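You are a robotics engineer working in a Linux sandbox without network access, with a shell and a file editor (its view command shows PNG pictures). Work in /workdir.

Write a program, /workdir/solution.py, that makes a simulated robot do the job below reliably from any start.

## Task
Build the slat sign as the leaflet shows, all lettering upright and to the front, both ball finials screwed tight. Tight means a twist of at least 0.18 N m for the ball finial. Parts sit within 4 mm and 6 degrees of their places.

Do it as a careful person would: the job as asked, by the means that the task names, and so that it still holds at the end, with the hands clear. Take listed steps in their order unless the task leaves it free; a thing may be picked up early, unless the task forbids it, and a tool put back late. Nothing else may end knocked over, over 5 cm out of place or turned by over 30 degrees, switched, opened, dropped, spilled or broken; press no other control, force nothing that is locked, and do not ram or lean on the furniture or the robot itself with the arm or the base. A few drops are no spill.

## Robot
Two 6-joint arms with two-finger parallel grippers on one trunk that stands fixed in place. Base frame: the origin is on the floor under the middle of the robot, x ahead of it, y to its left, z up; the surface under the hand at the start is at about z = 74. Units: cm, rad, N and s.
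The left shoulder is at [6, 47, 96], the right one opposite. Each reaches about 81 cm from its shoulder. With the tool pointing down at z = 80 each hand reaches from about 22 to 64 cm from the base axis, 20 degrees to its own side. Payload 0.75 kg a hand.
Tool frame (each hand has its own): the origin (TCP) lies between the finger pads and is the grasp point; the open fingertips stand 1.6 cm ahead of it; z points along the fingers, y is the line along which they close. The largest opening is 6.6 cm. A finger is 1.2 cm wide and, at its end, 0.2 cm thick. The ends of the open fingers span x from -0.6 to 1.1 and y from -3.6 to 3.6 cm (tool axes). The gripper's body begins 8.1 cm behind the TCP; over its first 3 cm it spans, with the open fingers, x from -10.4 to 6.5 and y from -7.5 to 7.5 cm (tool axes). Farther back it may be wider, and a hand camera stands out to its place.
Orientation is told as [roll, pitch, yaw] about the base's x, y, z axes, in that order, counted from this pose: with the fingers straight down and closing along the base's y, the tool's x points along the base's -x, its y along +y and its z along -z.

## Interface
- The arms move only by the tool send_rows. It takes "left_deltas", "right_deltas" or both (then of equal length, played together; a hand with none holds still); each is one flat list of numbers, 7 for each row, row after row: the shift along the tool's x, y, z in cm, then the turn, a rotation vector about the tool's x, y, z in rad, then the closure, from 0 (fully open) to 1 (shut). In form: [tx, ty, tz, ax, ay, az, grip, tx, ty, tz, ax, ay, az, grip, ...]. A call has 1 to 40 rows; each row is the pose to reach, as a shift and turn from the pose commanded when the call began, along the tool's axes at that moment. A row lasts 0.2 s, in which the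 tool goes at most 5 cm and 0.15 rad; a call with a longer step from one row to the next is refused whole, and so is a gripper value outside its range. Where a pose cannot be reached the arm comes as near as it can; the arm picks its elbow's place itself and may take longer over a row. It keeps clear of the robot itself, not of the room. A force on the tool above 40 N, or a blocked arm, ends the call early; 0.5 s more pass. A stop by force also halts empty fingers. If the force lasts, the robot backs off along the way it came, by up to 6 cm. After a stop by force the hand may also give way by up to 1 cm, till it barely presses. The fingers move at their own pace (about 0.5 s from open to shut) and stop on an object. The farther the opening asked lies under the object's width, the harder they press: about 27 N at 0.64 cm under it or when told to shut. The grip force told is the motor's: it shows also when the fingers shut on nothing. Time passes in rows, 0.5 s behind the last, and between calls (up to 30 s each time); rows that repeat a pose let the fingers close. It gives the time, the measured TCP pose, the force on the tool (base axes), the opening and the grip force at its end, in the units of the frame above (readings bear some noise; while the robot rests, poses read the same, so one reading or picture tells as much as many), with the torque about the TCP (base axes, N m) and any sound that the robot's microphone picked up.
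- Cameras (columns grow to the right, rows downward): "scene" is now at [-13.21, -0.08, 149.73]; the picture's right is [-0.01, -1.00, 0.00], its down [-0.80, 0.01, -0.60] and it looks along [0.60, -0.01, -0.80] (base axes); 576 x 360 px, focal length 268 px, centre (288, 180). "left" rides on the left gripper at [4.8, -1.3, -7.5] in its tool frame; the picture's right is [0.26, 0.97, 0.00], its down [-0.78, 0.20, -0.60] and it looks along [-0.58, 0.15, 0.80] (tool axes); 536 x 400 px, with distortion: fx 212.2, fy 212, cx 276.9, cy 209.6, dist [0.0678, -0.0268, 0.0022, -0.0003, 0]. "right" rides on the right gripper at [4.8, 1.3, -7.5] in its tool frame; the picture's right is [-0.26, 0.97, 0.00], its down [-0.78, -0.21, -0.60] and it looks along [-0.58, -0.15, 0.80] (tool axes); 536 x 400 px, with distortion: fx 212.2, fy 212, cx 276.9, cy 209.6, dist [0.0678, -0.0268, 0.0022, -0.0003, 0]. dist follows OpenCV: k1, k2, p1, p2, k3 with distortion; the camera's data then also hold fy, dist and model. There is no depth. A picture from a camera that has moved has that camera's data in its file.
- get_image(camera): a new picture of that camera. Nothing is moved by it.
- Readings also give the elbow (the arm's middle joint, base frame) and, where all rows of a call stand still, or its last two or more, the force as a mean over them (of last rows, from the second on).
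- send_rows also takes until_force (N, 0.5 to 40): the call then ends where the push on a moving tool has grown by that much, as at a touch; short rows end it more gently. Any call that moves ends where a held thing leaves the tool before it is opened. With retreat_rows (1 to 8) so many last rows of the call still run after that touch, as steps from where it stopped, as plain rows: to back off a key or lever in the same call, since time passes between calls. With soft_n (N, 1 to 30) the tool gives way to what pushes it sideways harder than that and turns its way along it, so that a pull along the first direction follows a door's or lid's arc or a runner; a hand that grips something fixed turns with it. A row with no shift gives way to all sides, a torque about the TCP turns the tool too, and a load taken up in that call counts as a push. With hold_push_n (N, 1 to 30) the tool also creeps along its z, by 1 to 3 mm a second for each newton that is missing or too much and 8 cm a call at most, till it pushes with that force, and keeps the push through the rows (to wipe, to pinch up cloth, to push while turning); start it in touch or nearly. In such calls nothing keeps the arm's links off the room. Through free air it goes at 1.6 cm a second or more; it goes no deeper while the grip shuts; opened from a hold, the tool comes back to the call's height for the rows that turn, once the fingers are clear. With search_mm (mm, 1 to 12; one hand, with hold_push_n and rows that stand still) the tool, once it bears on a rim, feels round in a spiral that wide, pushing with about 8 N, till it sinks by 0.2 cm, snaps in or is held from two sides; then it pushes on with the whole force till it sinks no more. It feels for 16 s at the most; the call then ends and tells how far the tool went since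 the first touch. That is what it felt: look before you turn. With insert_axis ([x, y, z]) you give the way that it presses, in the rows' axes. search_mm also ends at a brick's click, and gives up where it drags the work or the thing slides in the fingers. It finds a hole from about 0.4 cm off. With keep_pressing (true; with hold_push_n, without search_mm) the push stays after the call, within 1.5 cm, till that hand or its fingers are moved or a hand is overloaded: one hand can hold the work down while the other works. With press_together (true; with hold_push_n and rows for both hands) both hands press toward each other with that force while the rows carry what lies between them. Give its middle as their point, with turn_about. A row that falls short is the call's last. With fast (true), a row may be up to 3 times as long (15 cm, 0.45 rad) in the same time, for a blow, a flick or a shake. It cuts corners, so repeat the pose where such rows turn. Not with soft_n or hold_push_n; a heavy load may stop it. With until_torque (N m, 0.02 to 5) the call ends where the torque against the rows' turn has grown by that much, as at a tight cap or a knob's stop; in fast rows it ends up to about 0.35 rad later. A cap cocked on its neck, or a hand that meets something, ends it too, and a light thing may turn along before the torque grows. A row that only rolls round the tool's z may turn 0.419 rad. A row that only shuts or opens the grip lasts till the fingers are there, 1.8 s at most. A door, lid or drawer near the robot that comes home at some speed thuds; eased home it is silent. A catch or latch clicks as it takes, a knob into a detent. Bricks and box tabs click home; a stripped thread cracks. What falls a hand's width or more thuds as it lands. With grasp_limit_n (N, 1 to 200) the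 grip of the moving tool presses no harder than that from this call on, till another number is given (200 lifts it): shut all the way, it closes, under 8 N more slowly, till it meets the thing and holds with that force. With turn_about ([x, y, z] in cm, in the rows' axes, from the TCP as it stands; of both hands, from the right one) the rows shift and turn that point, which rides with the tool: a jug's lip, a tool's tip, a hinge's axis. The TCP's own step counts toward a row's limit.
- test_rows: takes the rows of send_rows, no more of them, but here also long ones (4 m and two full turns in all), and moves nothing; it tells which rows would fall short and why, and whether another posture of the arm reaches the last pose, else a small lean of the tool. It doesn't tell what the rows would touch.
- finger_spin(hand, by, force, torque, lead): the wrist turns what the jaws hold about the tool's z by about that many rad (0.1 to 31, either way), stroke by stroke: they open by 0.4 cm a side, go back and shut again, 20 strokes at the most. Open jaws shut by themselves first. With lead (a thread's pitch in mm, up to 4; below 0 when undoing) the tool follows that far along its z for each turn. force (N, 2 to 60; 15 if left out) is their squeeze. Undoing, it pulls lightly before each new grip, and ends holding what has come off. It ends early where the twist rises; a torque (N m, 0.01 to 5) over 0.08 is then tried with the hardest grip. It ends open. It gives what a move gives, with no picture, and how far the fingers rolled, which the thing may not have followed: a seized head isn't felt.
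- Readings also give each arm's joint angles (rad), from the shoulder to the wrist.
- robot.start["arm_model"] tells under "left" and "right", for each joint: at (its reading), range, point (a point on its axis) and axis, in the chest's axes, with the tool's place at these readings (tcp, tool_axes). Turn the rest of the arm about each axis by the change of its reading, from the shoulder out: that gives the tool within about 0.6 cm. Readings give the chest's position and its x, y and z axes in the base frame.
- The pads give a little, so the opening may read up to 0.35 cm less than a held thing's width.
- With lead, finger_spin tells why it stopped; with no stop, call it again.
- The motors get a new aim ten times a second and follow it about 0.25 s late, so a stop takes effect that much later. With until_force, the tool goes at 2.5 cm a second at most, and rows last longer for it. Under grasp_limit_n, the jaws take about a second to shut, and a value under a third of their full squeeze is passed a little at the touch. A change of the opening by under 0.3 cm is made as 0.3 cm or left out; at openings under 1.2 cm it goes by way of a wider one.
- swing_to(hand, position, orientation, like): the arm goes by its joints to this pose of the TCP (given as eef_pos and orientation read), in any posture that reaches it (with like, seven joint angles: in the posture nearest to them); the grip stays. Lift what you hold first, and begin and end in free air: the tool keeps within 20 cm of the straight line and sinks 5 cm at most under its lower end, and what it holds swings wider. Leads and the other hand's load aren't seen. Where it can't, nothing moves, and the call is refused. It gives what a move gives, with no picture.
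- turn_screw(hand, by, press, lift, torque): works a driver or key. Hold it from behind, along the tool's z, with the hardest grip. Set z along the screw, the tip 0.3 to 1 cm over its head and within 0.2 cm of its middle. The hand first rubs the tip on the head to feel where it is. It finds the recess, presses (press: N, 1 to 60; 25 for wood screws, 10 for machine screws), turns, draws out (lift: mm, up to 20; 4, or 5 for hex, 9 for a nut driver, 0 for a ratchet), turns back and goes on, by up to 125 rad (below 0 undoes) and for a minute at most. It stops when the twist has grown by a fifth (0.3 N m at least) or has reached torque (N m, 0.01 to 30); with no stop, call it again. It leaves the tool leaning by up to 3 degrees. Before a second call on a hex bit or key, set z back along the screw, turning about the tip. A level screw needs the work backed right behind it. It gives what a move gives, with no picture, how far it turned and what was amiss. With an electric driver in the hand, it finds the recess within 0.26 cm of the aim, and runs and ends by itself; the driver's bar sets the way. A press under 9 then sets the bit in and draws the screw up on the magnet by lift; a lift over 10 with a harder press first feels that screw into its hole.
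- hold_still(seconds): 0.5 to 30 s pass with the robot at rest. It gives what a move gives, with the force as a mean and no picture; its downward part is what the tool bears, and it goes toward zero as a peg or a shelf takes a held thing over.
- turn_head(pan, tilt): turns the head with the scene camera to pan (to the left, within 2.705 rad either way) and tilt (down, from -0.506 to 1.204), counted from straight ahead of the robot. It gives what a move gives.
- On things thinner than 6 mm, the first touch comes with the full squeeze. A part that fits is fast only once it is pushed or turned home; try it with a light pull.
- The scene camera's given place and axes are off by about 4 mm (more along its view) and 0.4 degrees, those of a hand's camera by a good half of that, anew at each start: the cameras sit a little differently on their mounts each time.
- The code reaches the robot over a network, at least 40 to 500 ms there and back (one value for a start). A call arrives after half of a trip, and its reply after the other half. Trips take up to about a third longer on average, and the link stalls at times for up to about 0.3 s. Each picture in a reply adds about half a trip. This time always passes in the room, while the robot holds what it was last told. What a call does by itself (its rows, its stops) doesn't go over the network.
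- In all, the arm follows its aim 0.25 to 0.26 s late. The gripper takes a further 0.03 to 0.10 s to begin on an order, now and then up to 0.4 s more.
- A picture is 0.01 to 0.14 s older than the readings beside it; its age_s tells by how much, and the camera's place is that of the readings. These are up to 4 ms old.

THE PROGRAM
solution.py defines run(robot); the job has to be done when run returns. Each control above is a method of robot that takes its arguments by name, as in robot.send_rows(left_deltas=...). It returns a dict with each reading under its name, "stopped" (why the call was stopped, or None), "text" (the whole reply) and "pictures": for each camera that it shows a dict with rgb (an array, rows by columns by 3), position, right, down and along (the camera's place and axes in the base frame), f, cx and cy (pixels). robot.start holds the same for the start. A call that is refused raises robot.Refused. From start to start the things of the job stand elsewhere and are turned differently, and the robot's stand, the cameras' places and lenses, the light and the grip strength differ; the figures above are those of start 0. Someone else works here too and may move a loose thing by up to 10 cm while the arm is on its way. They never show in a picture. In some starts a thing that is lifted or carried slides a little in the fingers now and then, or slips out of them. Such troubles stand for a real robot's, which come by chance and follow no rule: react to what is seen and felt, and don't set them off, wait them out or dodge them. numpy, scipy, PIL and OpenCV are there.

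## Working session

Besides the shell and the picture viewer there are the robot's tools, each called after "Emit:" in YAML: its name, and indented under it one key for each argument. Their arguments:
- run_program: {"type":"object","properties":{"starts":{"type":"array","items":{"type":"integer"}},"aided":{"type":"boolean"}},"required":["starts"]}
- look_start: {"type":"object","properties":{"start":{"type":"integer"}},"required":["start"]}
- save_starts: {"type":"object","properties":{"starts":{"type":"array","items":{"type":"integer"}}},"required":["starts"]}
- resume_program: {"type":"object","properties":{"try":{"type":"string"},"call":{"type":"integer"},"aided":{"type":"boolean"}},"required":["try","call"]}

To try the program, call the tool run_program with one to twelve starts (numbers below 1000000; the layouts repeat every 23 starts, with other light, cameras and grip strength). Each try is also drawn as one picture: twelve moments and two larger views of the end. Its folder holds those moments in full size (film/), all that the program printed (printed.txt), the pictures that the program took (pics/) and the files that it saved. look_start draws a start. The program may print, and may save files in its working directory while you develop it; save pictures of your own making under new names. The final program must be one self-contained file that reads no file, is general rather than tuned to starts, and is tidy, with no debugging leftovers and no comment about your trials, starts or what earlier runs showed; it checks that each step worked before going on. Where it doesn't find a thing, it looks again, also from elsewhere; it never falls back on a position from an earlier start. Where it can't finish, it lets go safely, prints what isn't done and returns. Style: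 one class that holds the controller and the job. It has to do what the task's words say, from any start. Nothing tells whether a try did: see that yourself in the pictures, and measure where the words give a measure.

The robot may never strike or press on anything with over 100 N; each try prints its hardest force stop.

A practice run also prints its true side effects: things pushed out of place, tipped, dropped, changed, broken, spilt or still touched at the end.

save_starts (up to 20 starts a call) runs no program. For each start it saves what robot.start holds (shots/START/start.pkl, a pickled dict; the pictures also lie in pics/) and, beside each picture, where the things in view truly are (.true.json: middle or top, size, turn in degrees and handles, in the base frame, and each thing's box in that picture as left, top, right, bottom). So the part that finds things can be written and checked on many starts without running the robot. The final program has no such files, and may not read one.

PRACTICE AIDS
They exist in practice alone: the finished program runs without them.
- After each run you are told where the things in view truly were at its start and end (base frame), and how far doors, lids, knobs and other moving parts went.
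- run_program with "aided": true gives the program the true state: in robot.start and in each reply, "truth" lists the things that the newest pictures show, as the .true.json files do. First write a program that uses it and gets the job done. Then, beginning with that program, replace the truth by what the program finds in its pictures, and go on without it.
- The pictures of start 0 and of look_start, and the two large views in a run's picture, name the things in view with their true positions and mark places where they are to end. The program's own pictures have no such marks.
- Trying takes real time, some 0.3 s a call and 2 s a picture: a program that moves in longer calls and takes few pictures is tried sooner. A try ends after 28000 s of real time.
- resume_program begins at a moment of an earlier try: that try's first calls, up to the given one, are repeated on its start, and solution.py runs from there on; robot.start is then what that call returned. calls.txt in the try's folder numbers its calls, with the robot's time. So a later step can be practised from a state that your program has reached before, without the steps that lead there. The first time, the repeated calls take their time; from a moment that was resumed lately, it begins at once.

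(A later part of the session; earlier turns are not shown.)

```bash
cd /workdir && cat src/30_vision.py src/40_frames.py
```

```text
# ---------------------------------------------------------------------------------------------
# Pictures.

def view_of(picture, camera):
    rgb = np.asarray(picture["rgb"], np.float32)
    return SimpleNamespace(
        camera=camera, rgb=rgb, image=cv2.GaussianBlur(rgb, (0, 0), 0.6), oriented=None, tints=None,
        size=np.array(rgb.shape[1::-1]), dist=np.array(picture.get("dist", np.zeros(5)), float),
        focal=np.array([picture["f"], picture.get("fy", picture["f"])]),
        centre=np.array([picture["cx"], picture["cy"]]) - 0.5)


def camera_pose(picture):
    axes = np.array([picture["right"], picture["down"], picture["along"]]).T
    return pose(picture["position"], Rotation.from_matrix(axes).as_matrix())


def project(view, points, camera=None):
    """The pixels of points in the base frame, and which of them lie in the picture."""
    local = apply(inv(view.camera.world if camera is None else camera), points)
    x, y = np.moveaxis(local[..., :2] / np.maximum(local[..., 2:], 1e-3), -1, 0)
    k1, k2, p1, p2, k3 = view.dist
    ahead = (local[..., 2] > 1) & (x * x + y * y < 2.8)
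    r = np.minimum(x * x + y * y, 2.8)
    gain = 1 + r * (k1 + r * (k2 + r * k3))
    bent = np.stack([x * gain + 2 * p1 * x * y + p2 * (r + 2 * x * x),
                     y * gain + 2 * p2 * x * y + p1 * (r + 2 * y * y)], -1)
    pixels = np.clip(bent * view.focal + view.centre, -3000, 3000)
    return pixels, ahead & (pixels > 3).all(-1) & (pixels < view.size - 4).all(-1)


def sample(image, pixels):
    table = np.asarray(pixels, np.float32).reshape(len(pixels), -1, 2)
    values = cv2.remap(image, table, None, cv2.INTER_LINEAR, borderMode=cv2.BORDER_REPLICATE)
    return values.reshape(pixels.shape[:-1] + image.shape[2:])


def hidden(eye, points, nodes):
    """Which points lie behind a solid of these nodes."""
    out = np.zeros(len(points), bool)
    for node in nodes:
        back = inv(node.world)
        start, form = apply(back, eye), node.shape
        rays = apply(back, points) - start
        share = np.clip(rays @ (form.middle - start) / (rays * rays).sum(1), 0, 1)
        near = ~out & (length(start + share[:, None] * rays - form.middle) < form.radius)
        if near.any():
            rate = rays[near] @ form.planes[:, :3].T
            gap = form.planes[:, :3] @ start + form.planes[:, 3] + 0.01
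            cross = -gap / np.where(np.abs(rate) < 1e-9, 1e-9, rate)
            firsts = np.cumsum([0] + form.counts[:-1])
            enter = np.maximum.reduceat(np.where(rate <= -1e-9, cross, 0), firsts, 1)
            leave = np.minimum.reduceat(np.where(rate > -1e-9, cross, 9), firsts, 1)
            reach = 1 - 0.03 / length(rays[near])[:, None]
            out[near] = ((enter > 0) & (enter < np.minimum(leave, reach))).any(1)
    return out


def marks_of(view, nodes, blockers):
    """The edge points of these nodes that should show in a view."""
    edges = np.concatenate([node.shape.edges for node in nodes])
    owner = np.repeat(np.arange(len(nodes)), [len(node.shape.edges) for node in nodes])
    worlds = np.array([node.world for node in nodes])[owner]
    turned = np.einsum("nab,nkb->nka", worlds[:, :3, :3], edges[:, :5])
    points, eye = turned[:, 0] + worlds[:, :3, 3], view.camera.world[:3, 3]
    facing = np.einsum("na,nfa->nf", unit(eye - points), turned[:, 2:4])
    smooth = edges[:, 5, 1] > 0
    pixels, shown = project(view, points)
    shown &= np.where(smooth, facing.prod(1) < 0, facing.max(1) > 0.03)
    shown[shown] = ~hidden(eye, points[shown], blockers)
    along, darker = (project(view, points + 0.01 * turned[:, k])[0] - pixels for k in (1, 4))
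    normals = unit(along) @ np.array([[0.0, 1], [-1, 0]])
    weights = np.minimum(1, length(along) * 100 * edges[:, 5, 0] / 3)
    weights *= np.where(smooth, 1, np.clip(np.abs(facing).min(1) / 0.2, 0.15, 1))
    return SimpleNamespace(
        nodes=nodes, owner=owner[shown], local=edges[shown, 0], normals=normals[shown],
        weights=weights[shown], dark=np.sign((darker * normals).sum(1).round(6))[shown])


def trace(view, marks):
    """The marks' pixels, and how these follow a small motion given in the base frame."""
    worlds = np.array([node.world for node in marks.nodes])[marks.owner]
    points = np.einsum("nab,nb->na", worlds[:, :3, :3], marks.local) + worlds[:, :3, 3]
    pixels = project(view, points + 0.01 * np.array([0 * X, X, Y, Z])[:, None])[0]
    slope = np.moveaxis(pixels[1:] - pixels[0], 0, -1) * 100
    return pixels[0], np.concatenate([slope, np.cross(points[:, None], slope)], -1)


def edges_near(view, pixels, marks, radius):
    """How far along each mark's normal the likeliest edge lies, and its strength from 0 to 1."""
    steps = np.arange(-radius - 1, radius + 1.01, 0.5)
    line = pixels[:, None] + steps[:, None] * marks.normals[:, None]
    aside = marks.normals[:, None, ::-1] * (1, -1)
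    profile = sum(sample(view.image, line + k * aside) for k in (-1, 0, 1)) / 3
    slope = profile[:, 2:] - profile[:, :-2]
    size = length(slope) * (slope.sum(2) * marks.dark[:, None] <= 0)
    mid, before, after = size[:, 1:-1], size[:, :-2], size[:, 2:]
    contrast = mid / np.sqrt(profile[:, 2:-2].mean(2) / 100 + 0.1)
    merit = np.where((mid >= before) & (mid > after), contrast / (contrast + 12), 0)
    best = (merit * np.exp(-0.7 * (steps[2:-2] / radius) ** 2)).argmax(1)
    pick = np.arange(len(best)), best
    bend = np.minimum(before[pick] + after[pick] - 2 * mid[pick], -1e-6)
    offsets = steps[2:-2][best] + 0.25 * np.clip((before[pick] - after[pick]) / bend, -1, 1)
    return offsets, np.clip((contrast[pick] - 2.5) / 7, 0, 1) * (merit[pick] > 0)


def oriented(view, blur):
    """Edge strength across each of 12 directions, spread by this many pixels."""
    if view.oriented is None:
        gx, gy = (cv2.Sobel(view.image, cv2.CV_32F, *d, scale=1 / 8) for d in ((1, 0), (0, 1)))
        gain = 1 / (view.image.mean(2) / 100 + 0.1)
        xx, xy, yy = ((a * b).sum(2) * gain for a, b in ((gx, gx), (gx, gy), (gy, gy)))
        across = [np.maximum(c * c * xx + 2 * c * s * xy + s * s * yy, 0)
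                  for c, s in ring(1, 24, start=0)[:12].astype(np.float32)]
        view.oriented = [a / (a + 60) * (a / (xx + yy + 1e-3)) ** 6 for a in across]
    width = 2 * int(5 * blur) + 1
    return [np.pad(cv2.GaussianBlur(m, (0, 0), blur) - 0.5 * cv2.blur(m, (width, width)), 1)
            for m in view.oriented]


def best_mixes(view, pixels, normals, modes, keep=4):
    """The likeliest mixes of the ways in which marks may be displaced, each of variance 1.

    The search begins on a coarse grid and narrows round its best points.
    """
    sizes = np.sqrt((modes ** 2).sum(1).mean(0)) + 1e-6
    bins = np.rint(np.arctan2(normals[:, 1], normals[:, 0]) * 12 / np.pi).astype(int) % 12
    step = 1.5
    while np.prod(2 * np.rint(3.3 * sizes / step) + 1) > 150000:
        step *= 1.5
    shifts = step * np.stack(grid(*(np.arange(-n, n + 1) for n in np.rint(3.3 * sizes / step))), 1)
    while True:
        shifts = shifts[length(shifts / sizes) < 4]
        mixes, maps = np.float32(shifts / sizes), oriented(view, 0.55 * step)
        scores = np.zeros(len(mixes))
        for pixel, mode, k in zip(np.float32(pixels + 1.5), np.float32(modes), bins):
            u, v = (mode @ mixes.T + pixel[:, None]).astype(int)
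            scores += maps[k][v.clip(0, view.size[1] + 1), u.clip(0, view.size[0] + 1)]
        scores = scores / len(pixels) - 0.003 / step * length(mixes) ** 2
        peaks, least = [], scores.max() - 0.4 * abs(scores.max())
        while len(peaks) < (keep if step < 2 else 25) and scores.max() >= least:
            peaks.append(shifts[scores.argmax()])
            scores[length(shifts - peaks[-1]) < 2.1 * step] = -np.inf
        if step < 2:
            return np.array(peaks) / sizes
        step /= 1.5
        around = np.stack(grid(*([-1, 0, 1] if size > step / 5 else [0] for size in sizes)), 1)
        shifts = (np.array(peaks)[:, None] + step * around).reshape(-1, len(sizes))


def likeness(tints, colour):
    """How well tints match a colour, from 0 to 1."""
    margins = np.minimum(tints - TINTS[colour][0], TINTS[colour][1] - tints) / (0.3, 0.08, 0.08)
    return np.clip(margins + 0.5, 0, 1).prod(-1)


def spots(colour, weight, xs, ys, zs):
    """Places on a thing that have a colour (its own if None), or with a weight below 0 have not."""
    points = np.stack(grid(xs, ys, zs), 1)
    return [(point, colour, weight / len(points)) for point in points]


def likely_places(view, probes, middle, reach, yaws, keep):
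    """The (match, x, y, yaw) at which the coloured spots of a thing on the table match a view best.

    A spot may be allowed several colours; each of them then counts up to its even share.
    """
    cell = 0.4
    pad = int(max(length(point[:2]) for point, _, _ in probes) / cell) + 2
    xs, ys = (m + cell * np.arange(-n - pad, n + pad + 1)
              for m, n in zip(middle, (np.array(reach) / cell).astype(int)))
    rows, columns = len(xs) - 2 * pad, len(ys) - 2 * pad
    levels = {}
    for height in {point[2] for point, _, _ in probes}:
        pixels, shown = project(view, np.stack(grid(xs, ys, TABLE + height), 1))
        tints = sample(view.tints, pixels.reshape(len(xs), len(ys), 2))
        levels[height] = np.where(shown.reshape(len(xs), -1, 1), tints, 9)
    total, most = np.zeros((len(yaws), rows, columns), np.float32), 0
    for colour in sorted({colour for _, colours, _ in probes for colour in colours}):
        own = [probe for probe in probes if colour in probe[1]]
        maps = {z: np.float32(likeness(levels[z], colour)) for z in {point[2] for point, _, _ in own}}
        share = sum(max(weight, 0) / len(colours) for _, colours, weight in own)
        for sums, axes in zip(total, rot(np.outer(yaws, Z))):
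            score = np.zeros_like(sums)
            for point, _, weight in own:
                i, j = np.rint(axes @ point / cell)[:2].astype(int) + pad
                score += weight * maps[point[2]][i:i + rows, j:j + columns]
            sums += np.minimum(score, share)
        most += share
    best, out = total.max(0) / most, []
    for _ in range(keep):
        i, j = np.unravel_index(best.argmax(), best.shape)
        out.append((best[i, j], xs[i + pad], ys[j + pad], yaws[total[:, i, j].argmax()]))
        best[max(i - 4, 0):i + 5, max(j - 4, 0):j + 5] = -1
    return out


def gaps(points, nodes):
    """About how far each point is from the nearest solid of these nodes; below 0 inside."""
    flat = points.reshape(-1, 3).astype(np.float32)
    out = np.full(len(flat), FAR, np.float32)
    for node in nodes:
        form, back = node.shape, inv(node.world).astype(np.float32)
        near = length(flat - apply(node.world, form.middle).astype(np.float32)) < form.radius + FAR
        if near.any():
            planes = form.planes.astype(np.float32) @ back
            heights = planes[:, :3] @ flat[near].T + planes[:, 3:]
            solids = np.split(heights, np.cumsum(form.counts[:-1]))
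            out[near] = np.minimum(out[near], np.min([s.max(0) for s in solids], 0))
    return out.reshape(points.shape[:-1])


def lineage(node):
    return [node] + lineage(node.parent) if node else []


def among(node, nodes):
    return any(node is other for other in nodes)


# ---------------------------------------------------------------------------------------------

class SignBuilder:
    """The controller and the job."""

    def __init__(self, robot):
        self.robot = robot
        self.nodes, self.cov = [], np.zeros((0, 0))
        self.random = np.random.default_rng(0)
        self.head = self.add("head")
        self.scene = self.add("scene", sigma=[0.4, 0.4, 0.6] + [0.007] * 3, parent=self.head)
        self.arms = self.left, self.right = self.add_arm("left", 1), self.add_arm("right", -1)
        self.left.other, self.right.other = self.right, self.left
        self.add_room()
        self.add_kit()
        self.read(robot.start)

    # ----------------------------------------------------------------------------- the frames

    def add(self, name, rest=np.eye(4), sigma=0, parent=None, form=None, **extra):
        """A new frame. It lies within about `sigma` of `rest`, as seen from its parent."""
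        node = SimpleNamespace(**{"name": name, "shape": form, "known": True, "probes": [],
                                  "colour": None, "arm": None, **extra})
        node.slot = np.arange(6) + len(self.cov)
        self.cov = np.pad(self.cov, (0, 6))
        self.nodes.append(node)
        self.put(node, rest, sigma, parent)
        return node

    def add_arm(self, name, side):
        arm = SimpleNamespace(
            name=name, side=side, q=np.zeros(6), offsets=np.zeros(6), aim=None, closure=0.0,
            width=OPEN, held=None, lens=None, drag=np.c_[np.zeros(6), STICKING],
            drag_cov=np.tile(np.diag([3e-3, 2e-3]) ** 2, (6, 1, 1)))
        shoulder = self.robot.start["arm_model"][name]["point"][1] + 96 * Z
        arm.base = self.add("base", pose(shoulder), [0.45] * 3 + [0.002] * 3)
        arm.joints = self.add("joints", sigma=np.array([1.5, 1.5, 2, 4, 3, 3]) * DEG,
                              parent=arm.base, arm=arm)
        arm.hand = self.add("hand", sigma=WOBBLE, parent=arm.joints, form=hand_shape(side))
        arm.mount = self.add("mount", sigma=[0.22] * 3 + [0.005] * 3, parent=arm.hand)
        arm.camera = self.add(name, parent=arm.mount)
        arm.fingers = [self.add("finger", parent=arm.hand, form=finger_shape(s)) for s in (1, -1)]
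        arm.links = [self.add("upper arm", form=shape([box((-3, -4, -4), (7, 4, 33))])),
                     self.add("forearm", form=shape([slab(3, 3.2, -3, 33)]))]
        arm.body = [arm.hand, *arm.fingers, *arm.links]
        return arm

    def add_room(self):
        """The table, the robot's platform, and the space kept clear over the other kits."""
        solids = {"table": [box((10, -150, 60), (150, 150, TABLE))],
                  "platform": [box((-40, -60, 60), (18.5, 60, 83.6)),
                               box((-8, 37, 80), (17, 57, 100)), box((-8, -57, 80), (17, -37, 100))],
                  "other kits": [box((36, 34, 70), (100, 120, 80)), box((74, 33, 70), (100, 120, 106)),
                                 box((20, -120, 70), (100, -54, 81)),
                                 box((55, -120, 70), (100, -62, 106))]}
        self.table, self.platform, self.surroundings = (
            self.add(name, form=shape(parts, balls=[])) for name, parts in solids.items())

    def add_kit(self):
        def loose(name, form, probes=()):
            return self.add(name, form=form, probes=list(probes), known=False)

        def stocked(name, form, probes, holder, places, colour=None):
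            return [self.add(name, place, [0.06, 0.04, 0.03, 0.015, 0.004, 0.005], holder, form,
                             probes=probes, colour=colour) for place in places]

        span = np.linspace(-1, 1, 9)
        self.foot = loose("foot", foot_shape(), (
            spots("brown", 1, 10.5 * span, [-3, 0, 3], 3.6)
            + spots("dark", 0.4, [-POST_X, POST_X], 0, 3.6)
            + spots("brown", -0.5, 9 * span, [-6, 6], 3.6)
            + spots("brown", -0.3, [-13, 13], [-2, 2], 3.6)))
        self.label_seen = False
        self.rail = loose("cross rail", rail_shape(), (
            spots("wood", 1, [-10, -7.4, -6.3, -3, -1.8, 1.8, 3, 6.3, 7.4, 10], [-0.6, 0.6], 1.4)
            + spots("dark", 0.6, [-POST_X, -STAR_PITCH, 0, STAR_PITCH, POST_X], 0, 1.4)
            + spots("dark", -0.6, [-6.8, -2.4, 2.4, 6.8], 0, 1.4)
            + spots("wood", -0.8, 9 * span, [-3.2, 3.2], 1.4)
            + spots("wood", -0.2, [-12.2, 12.2], 0, 1.4)))
        self.post_rack = loose("post rack", block_shape(7, 3, 3.3))
        self.posts = stocked(
            "post", post_shape(), spots("post", 1, [-0.7, 0.7], 0, [0, 2, 9, 16, 18.3])
            + spots("post", -0.5, [-2.8, 2.8], 0, [2, 16]) + spots("post", -0.5, 0, 0, [-4, 21.5]),
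            self.post_rack, [upright(-4, 0, 3.3, 0), upright(4, 0, 3.3, np.pi)])
        self.slat_rack = loose("slat rack", rack_shape(6.4, 1.3))
        self.slats = stocked(
            "slat", block_shape(8.4, 0.4, SLAT_HEIGHT), spots(None, 1, 7.8 * span, 0, 2.9)
            + spots(None, -0.4, [-9.6, 9.6], 0, 2.9),
            self.slat_rack, shift(0, 4.0 * np.arange(-2, 3), 0.5), SLATS)
        self.spacer_rack = loose("spacer rack", rack_shape(5, 1.6))
        self.spacers = stocked(
            "spacer", block_shape(8.4, 0.4, SPACER_HEIGHT), spots("dark", 1, 7.8 * span, 0, 0.6)
            + spots("dark", -0.8, 7.8 * span[::2], [-1.9, 1.9], 0.6)
            + spots("dark", -0.2, [-9.4, 9.4], 0, 0.6),
            self.spacer_rack, shift(0, 3.9 * np.arange(-2, 3), 1.2))
        self.finials = [loose("finial", finial_shape(), (
            spots("white", 1, [-0.6, 0, 0.6], [-0.6, 0, 0.6], 2.4)
            + spots("white", -0.8, [-2.5, 2.5], [-1, 1], 2.4)
            + spots("white", -0.8, [-1, 1], [-2.5, 2.5], 2.4)
            + spots("red", -1, [-2, 2], [-2, 2], 2.4))) for _ in range(2)]
        self.star_rack = loose("star rack", block_shape(8.5, 2, 1.8))
        self.stars = stocked(
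            "star", star_shape(), spots(None, 1, [-0.6, 0, 0.6], -0.4, [1.5, 2.3])
            + spots(None, -0.3, [-3.3, 3.3], -0.4, 1.5),
            self.star_rack, shift(7.0 * np.arange(-1, 2), 0, 1.8), STARS)
        self.leaflet = loose("leaflet", leaflet_shape(), (
            spots("white", 1, 21 * span, 0.6, 1) + spots("white", -1, 20 * span, -1.2, 0)
            + spots("white", -0.5, [-23, 23], 0.6, 1)))
        self.parts = [self.foot, self.rail, *self.posts, *self.slats, *self.spacers,
                      *self.finials, *self.stars]

    def put(self, node, rest, sigma, parent=None):
        """Gives a frame a new place, and forgets all else about it."""
        node.rest, node.parent = rest, parent
        node.world = (parent.world if parent else np.eye(4)) @ rest
        self.loosen(node, sigma, 0)

    def loosen(self, node, sigma, keep=1.0):
        """Adds doubt about a frame's place, and keeps only a share of the former error."""
        self.cov[node.slot] *= keep
        self.cov[:, node.slot] *= keep
        self.cov[node.slot, node.slot] += np.square(sigma)

    def hang(self, node, parent, world=None):
        """Hangs a frame on another one, where it is."""
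        world = node.world if world is None else world
        change = np.eye(len(self.cov))
        change[node.slot] = np.linalg.solve(screws(world), self.motion(node) - self.motion(parent))
        self.cov = change @ self.cov @ change.T
        node.parent, node.rest = parent, inv(parent.world) @ world if parent else world
        self.refresh()

    def motion(self, node):
        """How a frame moves, in the base frame, with each of the errors."""
        out = np.zeros((6, len(self.cov)))
        for link in lineage(node):
            out[:, link.slot] = link.screws if link.arm else screws(link.world)
        return out

    def doubt(self, node, seen_from=None):
        """The standard errors of a frame along and about its own axes."""
        rows = np.linalg.solve(screws(node.world), self.motion(node) - self.motion(seen_from))
        return np.sqrt(np.abs(np.diag(rows @ self.cov @ rows.T)))

    def refresh(self, errors=None, commit=False):
        """Works out where all frames lie, with these errors made good."""
        errors = np.zeros(len(self.cov)) if errors is None else errors
        for node, step in zip(self.nodes, untwist(errors.reshape(-1, 6))):
            if node.arm:
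                arm, offsets = node.arm, node.arm.offsets + errors[node.slot]
                frames = arm.base.world @ chain(arm.side, arm.q + offsets)
                node.world, node.screws = frames[6], joint_screws(arm.side, frames).T
                arm.links[0].rest, arm.links[1].rest = frames[1:3]
                arm.offsets = offsets if commit else arm.offsets
            else:
                local = node.rest @ step
                node.world = node.parent.world @ local if node.parent else local
                node.rest = local if commit else node.rest

    def things(self, but=()):
        """All solid frames whose place is known."""
        return [node for node in self.nodes if node.shape and not among(node, but)
                and all(link.known for link in lineage(node))]

    def children(self, node):
        return [other for other in self.nodes if other.parent is node]
```

```bash
cd /workdir && cat src/45_look.py src/50_move.py src/55_find.py
```

```text
    # -------------------------------------------------------------------------------- looking

    def read(self, reply):
        """Takes over the readings of a reply."""
        self.reply = reply
        for arm in self.arms:
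            axes = Rotation.from_euler("xyz", reply[arm.name + "_orientation"]).as_matrix() @ DOWN
            tool = pose(reply[arm.name + "_eef_pos"], axes)
            if arm.lens is None:
                picture = reply["pictures"][arm.name]
                arm.lens = arm.mount.rest = inv(tool) @ camera_pose(picture)
                arm.view, arm.shoulder = view_of(picture, arm.camera), arm.base.rest
            arm.width = reply[arm.name + "_grip_width"]
            arm.fingers[0].rest, arm.fingers[1].rest = shift(y=np.array([0.5, -0.5]) * arm.width)
            self.moved(arm, tool)
        self.refresh()

    def moved(self, arm, tool):
        q = joints_for(arm.side, inv(arm.shoulder) @ tool)
        keep = np.exp(-length(q - arm.q) / 0.7)
        arm.hand.rest = untwist(keep * twist(arm.hand.rest))
        self.loosen(arm.hand, WOBBLE * np.sqrt(1 - keep ** 2), keep)
        arm.q = q

    def picture(self, arm=None):
        """A new view from a hand's camera, or else from the head's."""
        name = arm.name if arm else "scene"
        picture = self.robot.get_image(camera=name)["pictures"][name]
        if arm:
            self.moved(arm, camera_pose(picture) @ inv(arm.lens))
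            self.put(arm.camera, np.eye(4), [0.008] * 3 + [0.0005] * 3, arm.mount)
        else:
            self.head.rest = camera_pose(picture)
        self.refresh()
        return view_of(picture, arm.camera if arm else self.scene)

    def blockers(self):
        return self.things(but=[self.table, self.surroundings])

    def tint(self, view):
        """Gives a view its colours, taken against the bare table's."""
        if view.tints is None:
            points = np.stack(grid(np.arange(20, 70, 1.5), np.arange(-50, 34, 1.5), TABLE), 1)
            pixels, shown = project(view, points)
            shown[shown] = ~hidden(view.camera.world[:3, 3], points[shown], self.blockers())
            pixels = pixels[shown] if shown.sum() > 20 else pixels
            logs = np.log((view.image + 8) / (np.median(sample(view.image, pixels), 0) + 8))
            view.tints = np.float32(logs @ np.array([[1 / 3, 1, 0], [1 / 3, -1, -1], [1 / 3, 0, 1]]))

    def tints_at(self, view, frame, points):
        """The tints at those of these points of a frame that show; None if few do."""
        self.tint(view)
        points = apply(frame.world, points)
        pixels, shown = project(view, points)
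        shown &= ~hidden(view.camera.world[:3, 3], points, self.blockers())
        return sample(view.tints, pixels[shown]) if shown.sum() >= max(2, len(points) / 4) else None

    def motions(self, view, nodes):
        """The errors that bear on a view of these nodes, and how each node moves with them."""
        motions = np.array([self.motion(node) for node in nodes]) - self.motion(view.camera)
        used = np.flatnonzero((np.abs(motions).max((0, 1)) > 1e-9) & (self.cov.diagonal() > 0))
        return used, motions[:, :, used]

    def guesses(self, view, nodes):
        """A few sets of errors that lay the nodes' edges near those in the picture."""
        marks = marks_of(view, nodes, self.blockers())
        if marks.weights.sum() < 3:
            return []
        used, motions = self.motions(view, nodes)
        pixels, rows = trace(view, marks)
        pick = np.searchsorted(np.cumsum(marks.weights), np.linspace(0.002, 0.998, 300)
                               * marks.weights.sum())
        variances, axes = np.linalg.eigh(self.cov[np.ix_(used, used)])
        scales = np.sqrt(variances.clip(1e-14))
        moves = rows[pick] @ motions[marks.owner[pick]] @ (axes * scales)
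        ways = np.linalg.eigh(np.tensordot(moves, moves, ((0, 1), (0, 1))))[1][:, :-7:-1]
        mixes = best_mixes(view, pixels[pick], marks.normals[pick], moves @ ways)
        return [self.cov[:, used] @ (axes / scales) @ ways @ mix for mix in mixes]

    def fit(self, view, nodes, errors, radii=(4, 3, 2.5, 2, 1.5)):
        """Refines errors till the nodes' edges lie on the picture's. Nothing is taken over yet."""
        self.refresh(errors)
        marks = marks_of(view, nodes, self.blockers())
        if not len(marks.owner):
            return None
        shown = np.bincount(marks.owner, marks.weights, len(nodes))
        weights = marks.weights / (1 + shown / 60)[marks.owner] / 0.7 ** 2
        used, motions = self.motions(view, nodes)
        cov, motions = self.cov[np.ix_(used, used)], motions[marks.owner]
        for radius in radii:
            pixels, rows = trace(view, marks)
            rows = np.einsum("nk,nka,nam->nm", marks.normals, rows, motions, optimize=True)
            miss, strength = edges_near(view, pixels, marks, radius)
            goal = miss + rows @ errors[used]
            for _ in range(4):
                trust = weights * strength / (1 + (miss / (0.45 * radius)) ** 2) ** 2
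                gain = rows.T @ (rows * trust[:, None])
                pull = np.linalg.solve(np.eye(len(used)) + gain @ cov, rows.T @ (goal * trust))
                miss = goal - rows @ (cov @ pull)
            errors = self.cov[:, used] @ pull
            self.refresh(errors)
        agreed = np.bincount(marks.owner, marks.weights * strength * np.exp(-(miss / 0.9) ** 2),
                             len(nodes))
        surprise = pull @ cov @ pull
        return SimpleNamespace(errors=errors, used=used, gain=gain, shown=shown, surprise=surprise,
                               shares=agreed / np.maximum(shown, 1e-9),
                               merit=(agreed.sum() - 0.15 * surprise) / (shown.sum() + 5))

    def best_fit(self, view, nodes):
        fits = [self.fit(view, nodes, errors) for errors in self.guesses(view, nodes)]
        self.refresh()
        return max(filter(None, fits), key=lambda fit: fit.merit, default=None)

    def observe(self, view, nodes, search=True):
        """Corrects all frames by what a view shows of these nodes; returns those that it confirms."""
        fit = self.best_fit(view, nodes) if search else self.fit(view, nodes, np.zeros(len(self.cov)))
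        if fit and fit.surprise < 60:
            nodes = [n for n, shown, share in zip(nodes, fit.shown, fit.shares)
                     if shown > 5 and share > 0.42]
            fit = nodes and self.fit(view, nodes, fit.errors, (2, 1.5))
            if fit:
                across = self.cov[:, fit.used]
                self.cov = self.cov - across @ np.linalg.solve(
                    np.eye(len(fit.used)) + fit.gain @ across[fit.used], fit.gain @ across.T)
                self.cov = (self.cov + self.cov.T) / 2
                self.refresh(fit.errors, commit=True)
                return nodes
        self.refresh()
        return []

    def find(self, view, thing, reach=None):
        """Searches a view for a thing on the table: all over, or this far round its last place."""
        self.tint(view)
        members = [thing] + self.children(thing)
        probes = [(apply(inv(thing.world) @ member.world, point).round(2),
                   (colour,) if colour else member.colour, weight)
                  for member in members for point, colour, weight in member.probes]
        outlined = [member for member in members if len(member.shape.edges)]
        area = (thing.world[:2, 3], (reach, reach)) if reach else ((52, -6), (32, 42))
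        yaws = np.arange(-90, 90, 3) * DEG + (yaw_of(thing.world) if thing.known else -np.pi / 2)
        others = self.things(but=[self.table, *members, *self.left.body, *self.right.body])
        rest, known, cov, options = thing.rest, thing.known, self.cov, []
        for match, x, y, yaw in likely_places(
                view, probes, *area, yaws[:1] if among(thing, self.finials) else yaws, 8):
            place = upright(x, y, TABLE, yaw)
            balls = thing.shape.balls
            taken = (gaps(apply(place, balls[:, :3]), others) < balls[:, 3] / 2).any()
            if match > 0.2 and not taken and len(options) < 3:
                self.cov = np.zeros_like(cov)
                self.lay(thing, place, 0.9)
                fit = self.best_fit(view, outlined)
                if fit:
                    self.refresh(fit.errors)
                    options.append((match + fit.merit, thing.world))
        self.cov = cov.copy()
        if options:
            self.lay(thing, max(options, key=lambda option: option[0])[1], 4)
            if self.observe(view, outlined, search=False):
                return True
        thing.rest, thing.known, self.cov = rest, known, cov
        self.refresh()
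        return False

    def lay(self, thing, place, sigma):
        """Takes a thing to stand on the table, near this place."""
        spin = 0 if among(thing, self.finials) else sigma / 12
        self.put(thing, upright(*place[:2, 3], TABLE, yaw_of(place)),
                 [sigma, sigma, 0.01, 0.001, 0.0005, spin])
        thing.known = True
        self.refresh()

    def read_label(self, view):
        """Turns the foot's frame so that the label is at its front, if a long side shows well."""
        foot = self.foot
        sight = unit(apply(inv(foot.world), view.camera.world[:3, 3]) - 1.8 * Z)
        middle, ends = (
            self.tints_at(view, foot, np.stack(grid(xs, 4.3 * np.sign(sight[1]), [1.4, 2.2]), 1))
            for xs in (np.linspace(-6, 6, 13), [-10, -9, 9, 10]))
        if not self.label_seen and abs(sight[1]) > 0.3 and middle is not None and ends is not None:
            brighter = np.median(middle[:, 0]) - np.median(ends[:, 0])
            self.label_seen = not 0.15 < brighter < 0.35
            if self.label_seen and (brighter > 0.25) == (sight[1] > 0):
                self.hang(foot, None, foot.world @ turn(Z, np.pi))

    def name_colours(self, view, parts, colours):
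        """Tells coloured parts apart, and lists them in the order of these colours."""
        tints = [self.tints_at(view, part, [point for point, _, weight in part.probes if weight > 0])
                 for part in parts]
        if any(tint is None for tint in tints):
            return False
        matches = np.array([[likeness(tint, colour).mean() for tint in tints] for colour in colours])
        rows, order = linear_sum_assignment(matches, maximize=True)
        if np.sort(matches[rows, order])[1] < 0.4:
            return False
        parts[:] = [parts[i] for i in order]
        for part, colour in zip(parts, colours):
            part.colour, part.name = (colour,), f"{colour} {part.name}"
        return True


    def look(self, arm, nodes):
        """Takes a picture with a hand's camera; returns those of these nodes that it confirms."""
        self.view = self.picture(arm)
        return self.observe(self.view, [n for n in nodes if among(n, self.things())])
    # --------------------------------------------------------------------------------- moving

    def posture(self, arm, tools):
        """The joint readings at which the hand truly is at these poses."""
        return joints_for(arm.side, inv(arm.base.world) @ tools @ inv(arm.hand.rest)) - arm.offsets

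    def clearance(self, arm, q, ignore=(), width=None):
        """How much room the arm and its load have in each of these postures."""
        frames = arm.base.world @ chain(arm.side, np.reshape(q, (-1, 6)) + arm.offsets)
        spare = np.array([0, 0, 0, 1])
        half = (arm.width if width is None else width) / 2
        balls = [finger.shape.balls + (0, side * half, 0, 0)
                 for finger, side in zip(arm.fingers, (1, -1))]
        balls.append(arm.hand.shape.balls + 0.3 * spare)
        if arm.held:
            load = arm.held.shape.balls
            balls.append(np.c_[apply(arm.held.rest, load[:, :3]), load[:, 3]])
        balls, forearm = np.concatenate(balls), arm.links[1].shape.balls + spare
        points = np.concatenate([apply(frames[:, 6], balls[:, :3]),
                                 apply(frames[:, 2], forearm[:, :3])], 1)
        room = np.minimum(gaps(points, self.things([*arm.body, *arm.other.body, arm.held, *ignore])),
                          gaps(points, [n for n in arm.other.body if not among(n, ignore)]) - 1.5)
        return (room - np.r_[balls[:, 3], forearm[:, 3]]).min(1)

    def choose(self, arm, paths, costs, need=0.1, enough=1.0, count=1, **options):
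        """The cheapest of these joint paths that are in reach and have room, by their indices."""
        reach = leeway(paths).min(1)
        costs = costs + 40 * np.maximum(0.2 - reach, 0)
        order = np.flatnonzero((reach > 0) & (np.abs(np.diff(paths, axis=1)) < 0.6).all((1, 2)))
        order, totals = order[np.argsort(costs[order])], {}
        for batch in np.array_split(order, len(order) // 60 + 1):
            if not len(batch) or (np.array([*totals.values()]) <= costs[batch[0]]).sum() >= count:
                break
            room = self.clearance(arm, paths[batch], **options).reshape(len(batch), -1).min(1)
            totals.update({i: costs[i] + 10 * max(1 - r / enough, 0)
                           for i, r in zip(batch, room) if r > need})
        return sorted(totals, key=totals.get)[:count]

    def route(self, arm, goal):
        """Joint postures that lead to a goal through free air, or None."""
        ends = np.array([arm.q, goal])
        tools = (arm.base.world @ chain(arm.side, ends + arm.offsets))[:, 6]
        ups, backs = grid([0, 5, 12, 22], [0, 5, 12])
        lifts = self.posture(arm, shift(z=ups[1:]) @ tools[:, None] @ shift(z=-backs[1:]))
        strays = (ends[0] + self.random.random((120, 1)) * (ends[1] - ends[0])
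                  + self.random.normal(size=(120, 6)) * (0.3, 0.3, 0.3, 0.4, 0.4, 0.5)
                  - (0, 0.25, 0.1, 0, 0, 0))
        stops = np.concatenate([lifts.reshape(-1, 6), strays])
        stops = stops[leeway(stops) > 0]
        stops = np.concatenate([ends, stops[self.clearance(arm, stops) > 1.5]])
        spans = length((stops[:, None] - stops) * LEVERS)
        tight = self.clearance(arm, ends)

        def free(a, b):
            way = np.linspace(stops[a], stops[b], int(spans[a, b] / 1.2) + 2)
            need = (tight + 0.12 * length((way[:, None] - ends) * LEVERS)).min(1).clip(max=2) - 0.15
            return all((self.clearance(arm, way[k]) > need[k]).all()
                       for k in (slice(len(way) // 2 % 5, None, 5), slice(None)))

        queue, done = [(0.0, 0.0, [0])], set()
        for _ in range(1500):
            while queue and queue[0][2][-1] in done:
                heapq.heappop(queue)
            if not queue:
                break
            _, cost, way = heapq.heappop(queue)
            if len(way) == 1 or free(*way[-2:]):
                if way[-1] == 1:
                    return stops[way]
                done.add(way[-1])
                for stop in set(range(len(stops))) - done:
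                    total = cost + spans[way[-1], stop] + 3
                    heapq.heappush(queue, (total + 1.3 * spans[stop, 1], total, way + [stop]))
        return None

    def send(self, arm, aims, **options):
        """Commands these poses, seen from the shoulder; tells whether nothing stopped the arm."""
        require(leeway(joints_for(arm.side, aims)).min() > -0.07, "a move is out of reach")
        rows = [arm.aim]
        for aim in aims:
            step = length(twist(inv(rows[-1]) @ aim).reshape(2, 3)) / (4.5, 0.14)
            rows += list(between(rows[-1], aim, np.linspace(0, 1, int(step.max()) + 2)[1:]))
        for batch in np.array_split(rows[1:], len(rows) // 40 + 1):
            deltas = np.c_[twist(inv(arm.aim) @ batch), np.full(len(batch), arm.closure)]
            self.read(self.robot.send_rows(**{arm.name + "_deltas": deltas.ravel().tolist()}, **options))
            arm.aim = batch[-1]
            if self.reply["stopped"]:
                arm.aim = chain(arm.side, arm.q)[6]
                return False
        return True

    def aims(self, arm, q, heading=None, force=0 * Z, point=TIP):
        """The poses to command for these joint angles, with sag and friction made good.

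        The joints are to move with this heading, and a point in the tool's frame is to bear a force.
        """
        frames = arm.base.world @ chain(arm.side, q + arm.offsets)
        moment = np.cross(apply(frames[..., 6, :, :], [point])[..., 0, :], force)
        wrench = np.concatenate([force + 0 * moment, moment], -1)
        lead = GIVE * np.einsum("...ja,...a->...j", joint_screws(arm.side, frames), wrench) / 100
        heading = np.clip(lead / 0.003, -1, 1) if heading is None else heading
        lead += arm.drag[:, 0] + heading * arm.drag[:, 1] - sag(arm.side, q)
        return chain(arm.side, q + lead)[..., 6, :, :]

    def follow(self, arm, way, pace=2.6, force=0 * Z):
        """Moves through these postures, `pace` cm a row, with the fingertips bearing this force."""
        start = arm.q
        way = np.concatenate([[start], np.reshape(way, (-1, 6))])
        marks = np.r_[0, np.cumsum(length(np.diff(way, axis=0) * LEVERS) + 1e-9)]
        shares = np.linspace(0, 1, int(1.25 * marks[-1] / pace) + 2)
        shares = np.interp(np.r_[shares, 1], [0, 0.12, 0.85, 1], [0, 0.06, 0.94, 1])
        path = np.stack([np.interp(shares * marks[-1], marks, joint) for joint in way.T], 1)
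        steps = np.diff(path, axis=0)
        steps[-1] = steps[-2]
        heading = np.clip(steps * len(steps) / 0.003, -1, 1)
        done = self.send(arm, self.aims(arm, path[1:], heading, force))
        if done and not force.any():
            self.learn_drag(arm, start, heading[-1])
        return done

    def slide(self, arm, step, point=None, pace=0.5, free=True):
        """Shifts a point that rides with the hand; returns by how much it fell short.

        The aim is not turned, which keeps the wrist steady. A joint stays put till its aim leaves
        a band of friction, so the aims are sought at which such joints take the point there.
        """
        point = arm.hand.world[:3, 3] if point is None else point
        start, local = arm.q, apply(inv(arm.joints.world), point)
        count = int(length(step) / pace) + 1
        steps = np.outer(np.r_[1:count + 1, count] / count, step)
        aims = pose(arm.aim[:3, 3] + steps, arm.aim[:3, :3])
        lag = sag(arm.side, joints_for(arm.side, aims)) - arm.drag[:, 0]
        for _ in range(50):
            rests = joints_for(arm.side, aims) + lag
            q = np.clip(start, rests - arm.drag[:, 1], rests + arm.drag[:, 1])
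            tools = arm.base.world @ chain(arm.side, q + arm.offsets)[:, 6]
            aims[:, :3, 3] += 0.7 * np.clip(point + steps - apply(tools, [local])[:, 0], -0.3, 0.3)
        if self.send(arm, aims) and free:
            self.learn_drag(arm, start, np.sign(arm.q - start))
        return point + step - apply(arm.joints.world, local)

    def learn_drag(self, arm, start, heading):
        """Updates each joint's steady lag and its band of friction after a move through free air."""
        change = min(1.0, length(arm.q - start) / 0.6)
        arm.drag_cov += np.diag([1.5e-3, 1e-3]) ** 2 * (change + 0.1)
        lags = joints_for(arm.side, arm.aim) + sag(arm.side, arm.q) - arm.q
        for j, (steady, band) in enumerate(arm.drag):
            slid = abs(arm.q[j] - start[j]) > 0.003 and abs(heading[j]) > 0.9
            if slid or abs(lags[j] - steady) > band:
                row = np.array([1, np.sign(heading[j] if slid else lags[j] - steady)])
                gain = arm.drag_cov[j] @ row / (row @ arm.drag_cov[j] @ row + 2e-3 ** 2)
                arm.drag[j] += gain * np.clip(lags[j] - row @ arm.drag[j], -0.008, 0.008)
                arm.drag_cov[j] -= np.outer(gain, row @ arm.drag_cov[j])
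        arm.drag[:, 1] = arm.drag[:, 1].clip(0.5 * STICKING, 2 * STICKING)

    def press(self, arm, force, point=None):
        """Draws the aim ahead till a point on the hand bears this force; returns how it moved."""
        point = apply(arm.hand.world, TIP) if point is None else point
        local = apply(inv(arm.joints.world), point)
        aim = self.aims(arm, arm.q, None, force, local)
        self.send(arm, between(arm.aim, aim, [0.3, 0.6, 0.85, 1, 1]))
        return apply(arm.joints.world, local) - point

    def steer(self, arm, tool, pace=1.0):
        """Moves the hand straight to a pose."""
        way = self.posture(arm, between(arm.hand.world, tool, np.linspace(0, 1, 9)[1:]))
        return self.follow(arm, way, pace)

    def settle(self, arm, node, goal, points, within=0.05, tilt=0.03, tries=8):
        """Brings the hand, or the part in it, to a pose in free air; mostly these points of it count.

        It returns how far they stay off sideways.
        """
        for left in range(tries, -1, -1):
            places = apply(node.world, points)
            misses = apply(goal, points) - places
            step, sideways = misses.mean(0), length(misses[:, :2]).max()
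            turned = (length(twist(inv(node.world) @ goal)[3:]) > tilt * (1 + 0.3 * (tries - left))
                      or length((misses - step)[:, :2]).max() > 0.9 * within)
            if not left or (not turned and sideways < within and abs(step[2]) < 3 * within):
                return sideways
            if turned and left > 2:
                self.steer(arm, goal @ inv(node.world) @ arm.hand.world)
            else:
                self.slide(arm, step, places.mean(0))

    def travel(self, arm, goal):
        """Goes to a posture by a free way, if need be with the other arm out of the way."""
        way = self.route(arm, goal)
        if way is None and self.park(arm.other):
            way = self.route(arm, goal)
        return way is not None and self.follow(arm, way[1:])

    def park(self, arm):
        """Draws an arm back to its own side, out of the head's view of the work."""
        goal = self.posture(arm, pose((24, 52 * arm.side, 107), DOWN))
        if length(goal - arm.q) < 0.1:
            return True
        way = self.route(arm, goal)
        return way is not None and self.follow(arm, way[1:])

    def anchor(self, arm, place):
        """Sends an arm to a place by its joints, which also makes its commanded pose known."""
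        self.read(self.robot.swing_to(hand=arm.name, position=list(place), orientation=[0, 0, 0]))
        arm.aim = inv(arm.shoulder) @ pose(place, DOWN)

    def grip(self, arm, width, **options):
        """Sets the fingers' opening; 0 shuts them with full force."""
        arm.closure = 1 - width / OPEN
        rows = [0.0] * 6 + [arm.closure]
        self.read(self.robot.send_rows(**{arm.name + "_deltas": rows * 2}, **options))


    # ------------------------------------------------------------------------- finding things

    def lookouts(self, arm):
        """Takes an arm's camera to a few places high over the work, and yields its views."""
        for x, y, z, heading, lean in LOOKOUTS:
            tool = shift(x, y * arm.side, z) @ leaning(heading * arm.side * DEG, lean * DEG)
            if self.travel(arm, self.posture(arm, tool)):
                yield self.picture(arm)
        self.park(arm)

    def survey(self):
        """Finds the kit from the head, then learns each arm's errors from what its camera sees."""
        for arm in self.arms:
            self.observe(arm.view, arm.fingers)
        for arm in self.arms:
            self.anchor(arm, (24, 52 * arm.side, 107))
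        self.read(self.robot.turn_head(pan=0, tilt=0.85))
        view = self.picture()
        things = [self.spacer_rack, self.slat_rack, self.foot, self.post_rack, self.star_rack,
                  self.leaflet, self.rail, *self.finials]
        for thing in things:
            self.find(view, thing)
        self.read_labels(view)
        for arm in self.arms:
            for view in self.lookouts(arm):
                seen = self.observe(view, [n for n in self.parts if among(n, self.things())])
                print(arm.name, len(seen), arm.offsets / DEG)
                for thing in things:
                    if seen and not thing.known:
                        self.find(view, thing)
                self.read_labels(view)
        missing = [thing.name for thing in things if not thing.known]
        require(not missing, f"the {', '.join(missing)} could not be found")

    def read_labels(self, view):
        if self.foot.known:
            self.read_label(view)
        for rack, parts, colours in ((self.slat_rack, self.slats, SLATS),
                                     (self.star_rack, self.stars, STARS)):
            if rack.known and len(parts[0].colour) > 1:
                self.name_colours(view, parts, colours)
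```

```bash
cd /workdir && cat tools/harness.py tools/lib.py tools/build.py tmp/x1.py tmp/reach.py tools/mont.py
```

```text
import pickle, time, traceback
np.set_printoptions(precision=2, suppress=True, linewidth=200)
class Recorder:
    def __init__(s, robot):
        s.robot=robot; s.start=robot.start; s.Refused=robot.Refused; s.log=[('start',{},robot.start)]; s.truth={}
    def __getattr__(s, name):
        f=getattr(s.robot,name)
        def call(**kw):
            try: r=f(**kw)
            except s.Refused as e:
                s.log.append((name,kw,'REFUSED '+str(e))); print('#',len(s.log)-1,name,'REFUSED',e); raise
            c=dict(r)
            if r.get('pictures'): c['pictures']={k:{**p,'rgb':cv2.imencode('.png',np.asarray(p['rgb']))[1]} for k,p in r['pictures'].items()}
            s.log.append((name,kw,c))
            if r.get('truth'): s.truth=r['truth']
            if r.get('stopped'): print('#',len(s.log)-1,name,'STOPPED',r['stopped'])
            extra=[l for l in r.get('text','').split('\n') if l and 'allow a turn' not in l and not l.startswith(('clock','left_','right_','chest','head pan','taken'))]
            if extra: print('#',len(s.log)-1,name,' | '.join(extra)[:400])
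            return r
        return call
def run(robot):
    r=robot if getattr(robot,'replay',False) is True else Recorder(robot); t0=time.process_time()
    try: main(r)
    except Exception: print(traceback.format_exc())
    finally:
        print('calls',len(r.log),'cpu',round(time.process_time()-t0))
        if r is not robot: pickle.dump(r.log,open('log.pkl','wb'))
def tru(robot,name,k=0):
    t=[t for t in robot.truth if t['name']==name] if robot.truth else []
    return (t[k]['centre'],t[k].get('yaw')) if len(t)>k else None
def xyt(T): return np.r_[T[:3,3],yaw_of(T)/DEG]
import sys,pickle,json,glob,time,os; sys.path.insert(0,'/workdir/tools')
from mont import mont
exec(compile(''.join(open(f).read() for f in sorted(glob.glob('/workdir/src/*.py'))),'solution','exec'))
np.set_printoptions(precision=2,suppress=True,linewidth=200)
def survey(s):
    return pickle.load(open(glob.glob(f'/workdir/runs/00[89]_start{s}')[0]+'/log.pkl','rb'))
def truthpose(t): return upright(t['centre'][0],t['centre'][1],t['foot_top_z'][0],t['yaw']*DEG)
class Replay:
    def __init__(s,start): s.start=start; s.pic=None
    def get_image(s,camera): return {'pictures':{camera:s.pic}}
def overlay(b,v,nodes,s=2,crop=None,flip=False,col=(255,255,0)):
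    im=cv2.resize(v.rgb[:,:,::-1].astype(np.uint8),None,fx=s,fy=s,interpolation=cv2.INTER_CUBIC)
    nodes=[n for n in nodes if len(n.shape.edges) and all(l.known for l in lineage(n))]
    m=marks_of(v,nodes,b.blockers())
    if len(m.owner):
        for p in trace(v,m)[0]: cv2.circle(im,tuple((((p+.5)*s-.5)*16).astype(int)),6,col,-1,cv2.LINE_AA,4)
    if crop is not None:
        x0,y0,x1,y1=[int(c*s) for c in crop]; im=im[max(y0,0):y1,max(x0,0):x1]
    return im[::-1,::-1].copy() if flip else im
def wire(b,v,nodes,im,s=1,col=(0,255,0)):
    for n in nodes:
        P=n.shape.points
        for k in range(0,len(P)-7,8):
            B=apply(n.world,P[k:k+8])
            for i,j in [(0,1),(0,2),(0,4),(1,3),(1,5),(2,3),(2,6),(3,7),(4,5),(4,6),(5,7),(6,7)]:
                px,ok=project(v,np.linspace(B[i],B[j],30))
                for a,c,o in zip(px,px[1:],ok&np.roll(ok,-1)):
                    if o: cv2.line(im,tuple((((a+.5)*s-.5)*16).astype(int)),tuple((((c+.5)*s-.5)*16).astype(int)),col,1,cv2.LINE_AA,4)
    return im
def from_survey(s):
    L=survey(s); st=dict(L[0]['last']); s0=pickle.load(open('/workdir/shots/0/start.pkl','rb'))
    R=Replay(s0); b=SignBuilder(R); b.read(L[0]['last']); R.pic=L[0]['pic']
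    return b,b.picture(),L[0]['reply']['truth']

def topview(b,title='',sc=3.0,extra=()):
    im=np.full((int(72*sc),int(104*sc),3),255,np.uint8)
    P=lambda p:np.c_[(50-p[:,1])*sc,(84-p[:,0])*sc].astype(np.int32)
    for sd in(1,-1): cv2.circle(im,tuple(P(np.array([[6,47*sd]]))[0]),int(55*sc),(220,220,220))
    cv2.line(im,*map(tuple,P(np.array([[18.5,60],[18.5,-60]]))),(0,0,0))
    for n in b.things(but=[b.table,b.platform,b.surroundings,*b.left.body,*b.right.body]):
        col={'foot':(0,60,140),'cross rail':(0,160,220),'finial':(255,0,255)}.get(n.name,(120,120,120))
        cv2.polylines(im,[cv2.convexHull(P(apply(n.world,n.shape.points)))],True,col,1,cv2.LINE_AA)
    cv2.line(im,*map(tuple,P(apply(b.foot.world,[[-7,-4.3,0],[7,-4.3,0]]))),(0,0,255),2)
    for T in extra: cv2.polylines(im,[cv2.convexHull(P(apply(T,b.foot.shape.points)))],True,(0,180,0),1,cv2.LINE_AA); cv2.line(im,*map(tuple,P(apply(T,[[-7,-4.3,0],[7,-4.3,0]]))),(0,100,0),1)
    cv2.putText(im,str(title),(2,12),0,.45,(0,0,0)); return im
def layout(k):
    K=pickle.load(open('/workdir/tmp/layouts.pkl','rb'))[k]
    b=SignBuilder(Replay(pickle.load(open('/workdir/shots/0/start.pkl','rb'))))
    for name,T in K.items():
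        n=b.finials[int(name[1])] if name in('f0','f1') else getattr(b,name,None)
        if n is not None and T is not None and np.ndim(T)==2 and T[2,3]>1: b.lay(n,T,.5)
    for a in b.arms: a.q=b.posture(a,pose((24,52*a.side,107),DOWN))
    b.refresh(); return b,K['s']
def tile(ims,c):
    ims=ims+[np.full_like(ims[0],255)]*(-len(ims)%c); return np.vstack([np.hstack(ims[i:i+c]) for i in range(0,len(ims),c)])
import sys,glob
src=''.join(open(f).read() for f in sorted(glob.glob('/workdir/src/*.py')))
if len(sys.argv)>1: src+='\n\n'+open('/workdir/tools/harness.py').read()+'\n\n'+open(sys.argv[1]).read()
open('/workdir/solution.py','w').write(src)
compile(src,'solution','exec'); print(len(src.splitlines()),'lines')
def pin(b,arm,foot,hole,k):
    H=apply(foot,[hole*POST_X,0,FOOT_HEIGHT-.55]); out=(H-arm.base.world[:3,3])*(1,1,0)
    lean=np.arcsin(np.clip((length(out)-56)/22,0,.8))
    return pose(H)@turn(np.cross(unit(out),Z),lean)@leaning(yaw_of(foot)+(k+.5)*np.pi/2,0)@pose(-TIP+.15*X)
def trail(foot,hole,step):
    p=apply(foot,[hole*POST_X,0,0]); t=apply(foot,[-hole*11.5,0,0])
    for i in range(10):
        p=p+step/10; d=unit(p-t); t=p-20.4*d
    c=p-d*POST_X; d=d*hole
    return upright(*c,np.arctan2(d[1],d[0]))
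def main(robot):
    b=SignBuilder(robot); b.survey(); f=b.foot
    a=b.right; hole=min([-1,1],key=lambda s:apply(f.world,[s*POST_X,0,0])[1])
    k=min(range(4),key=lambda k:abs(b.posture(a,pin(b,a,f.world,hole,k))[5])); T=lambda:pin(b,a,f.world,hole,k); print(b.posture(a,T()))
    b.travel(a,b.posture(a,T()@shift(z=-10))); print([n.name for n in b.look(a,[f])])
    b.steer(a,T()@shift(z=-4)); print([n.name for n in b.look(a,[f])]); b.grip(a,0)
    print('settle',b.settle(a,a.hand,shift(z=1.0)@T(),TIP[None],.08))
    def report(tag):
        b.loosen(f,[.5,.5,0,0,0,.1]); s=b.look(a,[f]); b.picture(); print(tag,len(s),'foot',xyt(f.world),tru(robot,'sign foot'),'tip',apply(inv(f.world),apply(a.hand.world,TIP)),b.reply['right_ft_force'],b.reply['right_torque'])
    print('down',b.slide(a,-1.0*Z,free=False),b.press(a,-9*Z)); report('in')
    for st in [(-3,0,0),(-4,0,0),(-3,3,0),(0,5,0),(0,-4,0),(4,0,0)]:
        st=np.array(st,float); F=[trail(f.world,hole,st*s) for s in np.linspace(.2,1,5)]
        q=b.posture(a,np.array([pin(b,a,x,hole,k) for x in F]))
        if leeway(q).min()<0: print('skip',st,q); continue
        b.follow(a,q,.7,-9*Z+6*unit(st)); miss=apply(a.hand.world,TIP-.15*X)-apply(F[-1],[hole*POST_X,0,FOOT_HEIGHT])
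        f.rest=pose(miss*(1,1,0))@F[-1]; b.refresh(); report(str(st)+str(miss)+str(xyt(f.world)))
    b.press(a,0*Z); b.slide(a,3*Z); report('out')
import sys; sys.path.insert(0,'tools')
from lib import *
HIGHEST[1]=1.19; LOWEST[2]=.33
for k in range(23):
    b,s=layout(k); out=[]
    for st in b.stars:
        side,inp=grid(np.arange(0,25,1.),np.arange(-30,31,5.))
        T=st.world@shift(z=2.3)@turn(X,side*DEG)@turn(Y,inp*DEG)@pose(axes=DOWN)@shift(z=-1.6)
        ok=leeway(b.posture(b.right,T))>0
        out.append((int(side[ok].min()),int(inp[ok][np.lexsort((abs(inp[ok]),side[ok]))[0]]),int(side[ok&(inp==0)].min())) if ok.any() else None)
    pin=[];pinch=[]
    for h in(-1,1):
        H=apply(b.foot.world,[h*POST_X,0,3.6]); best=99; bp=99
        for a in b.arms:
            head=np.arctan2(*(H-a.base.world[:3,3])[1::-1]); ln=np.arange(0,60,2.)
            ok=leeway(b.posture(a,pose(H)@leaning(head,ln*DEG)@pose(-TIP+.7*Z)))>0
            if ok.any(): best=min(best,ln[ok].min())
            for d in range(4):
                ok=leeway(b.posture(a,pose(H)@leaning(yaw_of(b.foot.world)+d*np.pi/2,ln*DEG)@pose(-TIP+.7*Z)))>0
                if ok.any(): bp=min(bp,ln[ok].min())
        pin.append(int(best)); pinch.append(int(bp))
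    print(s,'stars',out,'pin',pin,'pinch',pinch)
import sys, cv2, numpy as np
def mont(ims, cols, out=None, labels=None):
    h=max(i.shape[0] for i in ims); w=max(i.shape[1] for i in ims)
    rows=(len(ims)+cols-1)//cols
    M=np.zeros((rows*h,cols*w,3),np.uint8)
    for k,i in enumerate(ims):
        if i.ndim==2: i=cv2.cvtColor(i,cv2.COLOR_GRAY2BGR)
        r,c=divmod(k,cols); M[r*h:r*h+i.shape[0],c*w:c*w+i.shape[1]]=i
        if labels: cv2.putText(M,str(labels[k]),(c*w+3,r*h+14),0,0.45,(0,255,255),1)
    if out: cv2.imwrite(out,M)
    return M
if __name__=='__main__':
    out=sys.argv[1]; cols=int(sys.argv[2]); s=float(sys.argv[3])
    fs=sys.argv[4:]
    ims=[cv2.resize(cv2.imread(f),None,fx=s,fy=s,interpolation=cv2.INTER_CUBIC if s>1 else cv2.INTER_AREA) for f in fs]
    mont(ims,cols,out,[f.split('/')[-1] for f in fs])
```

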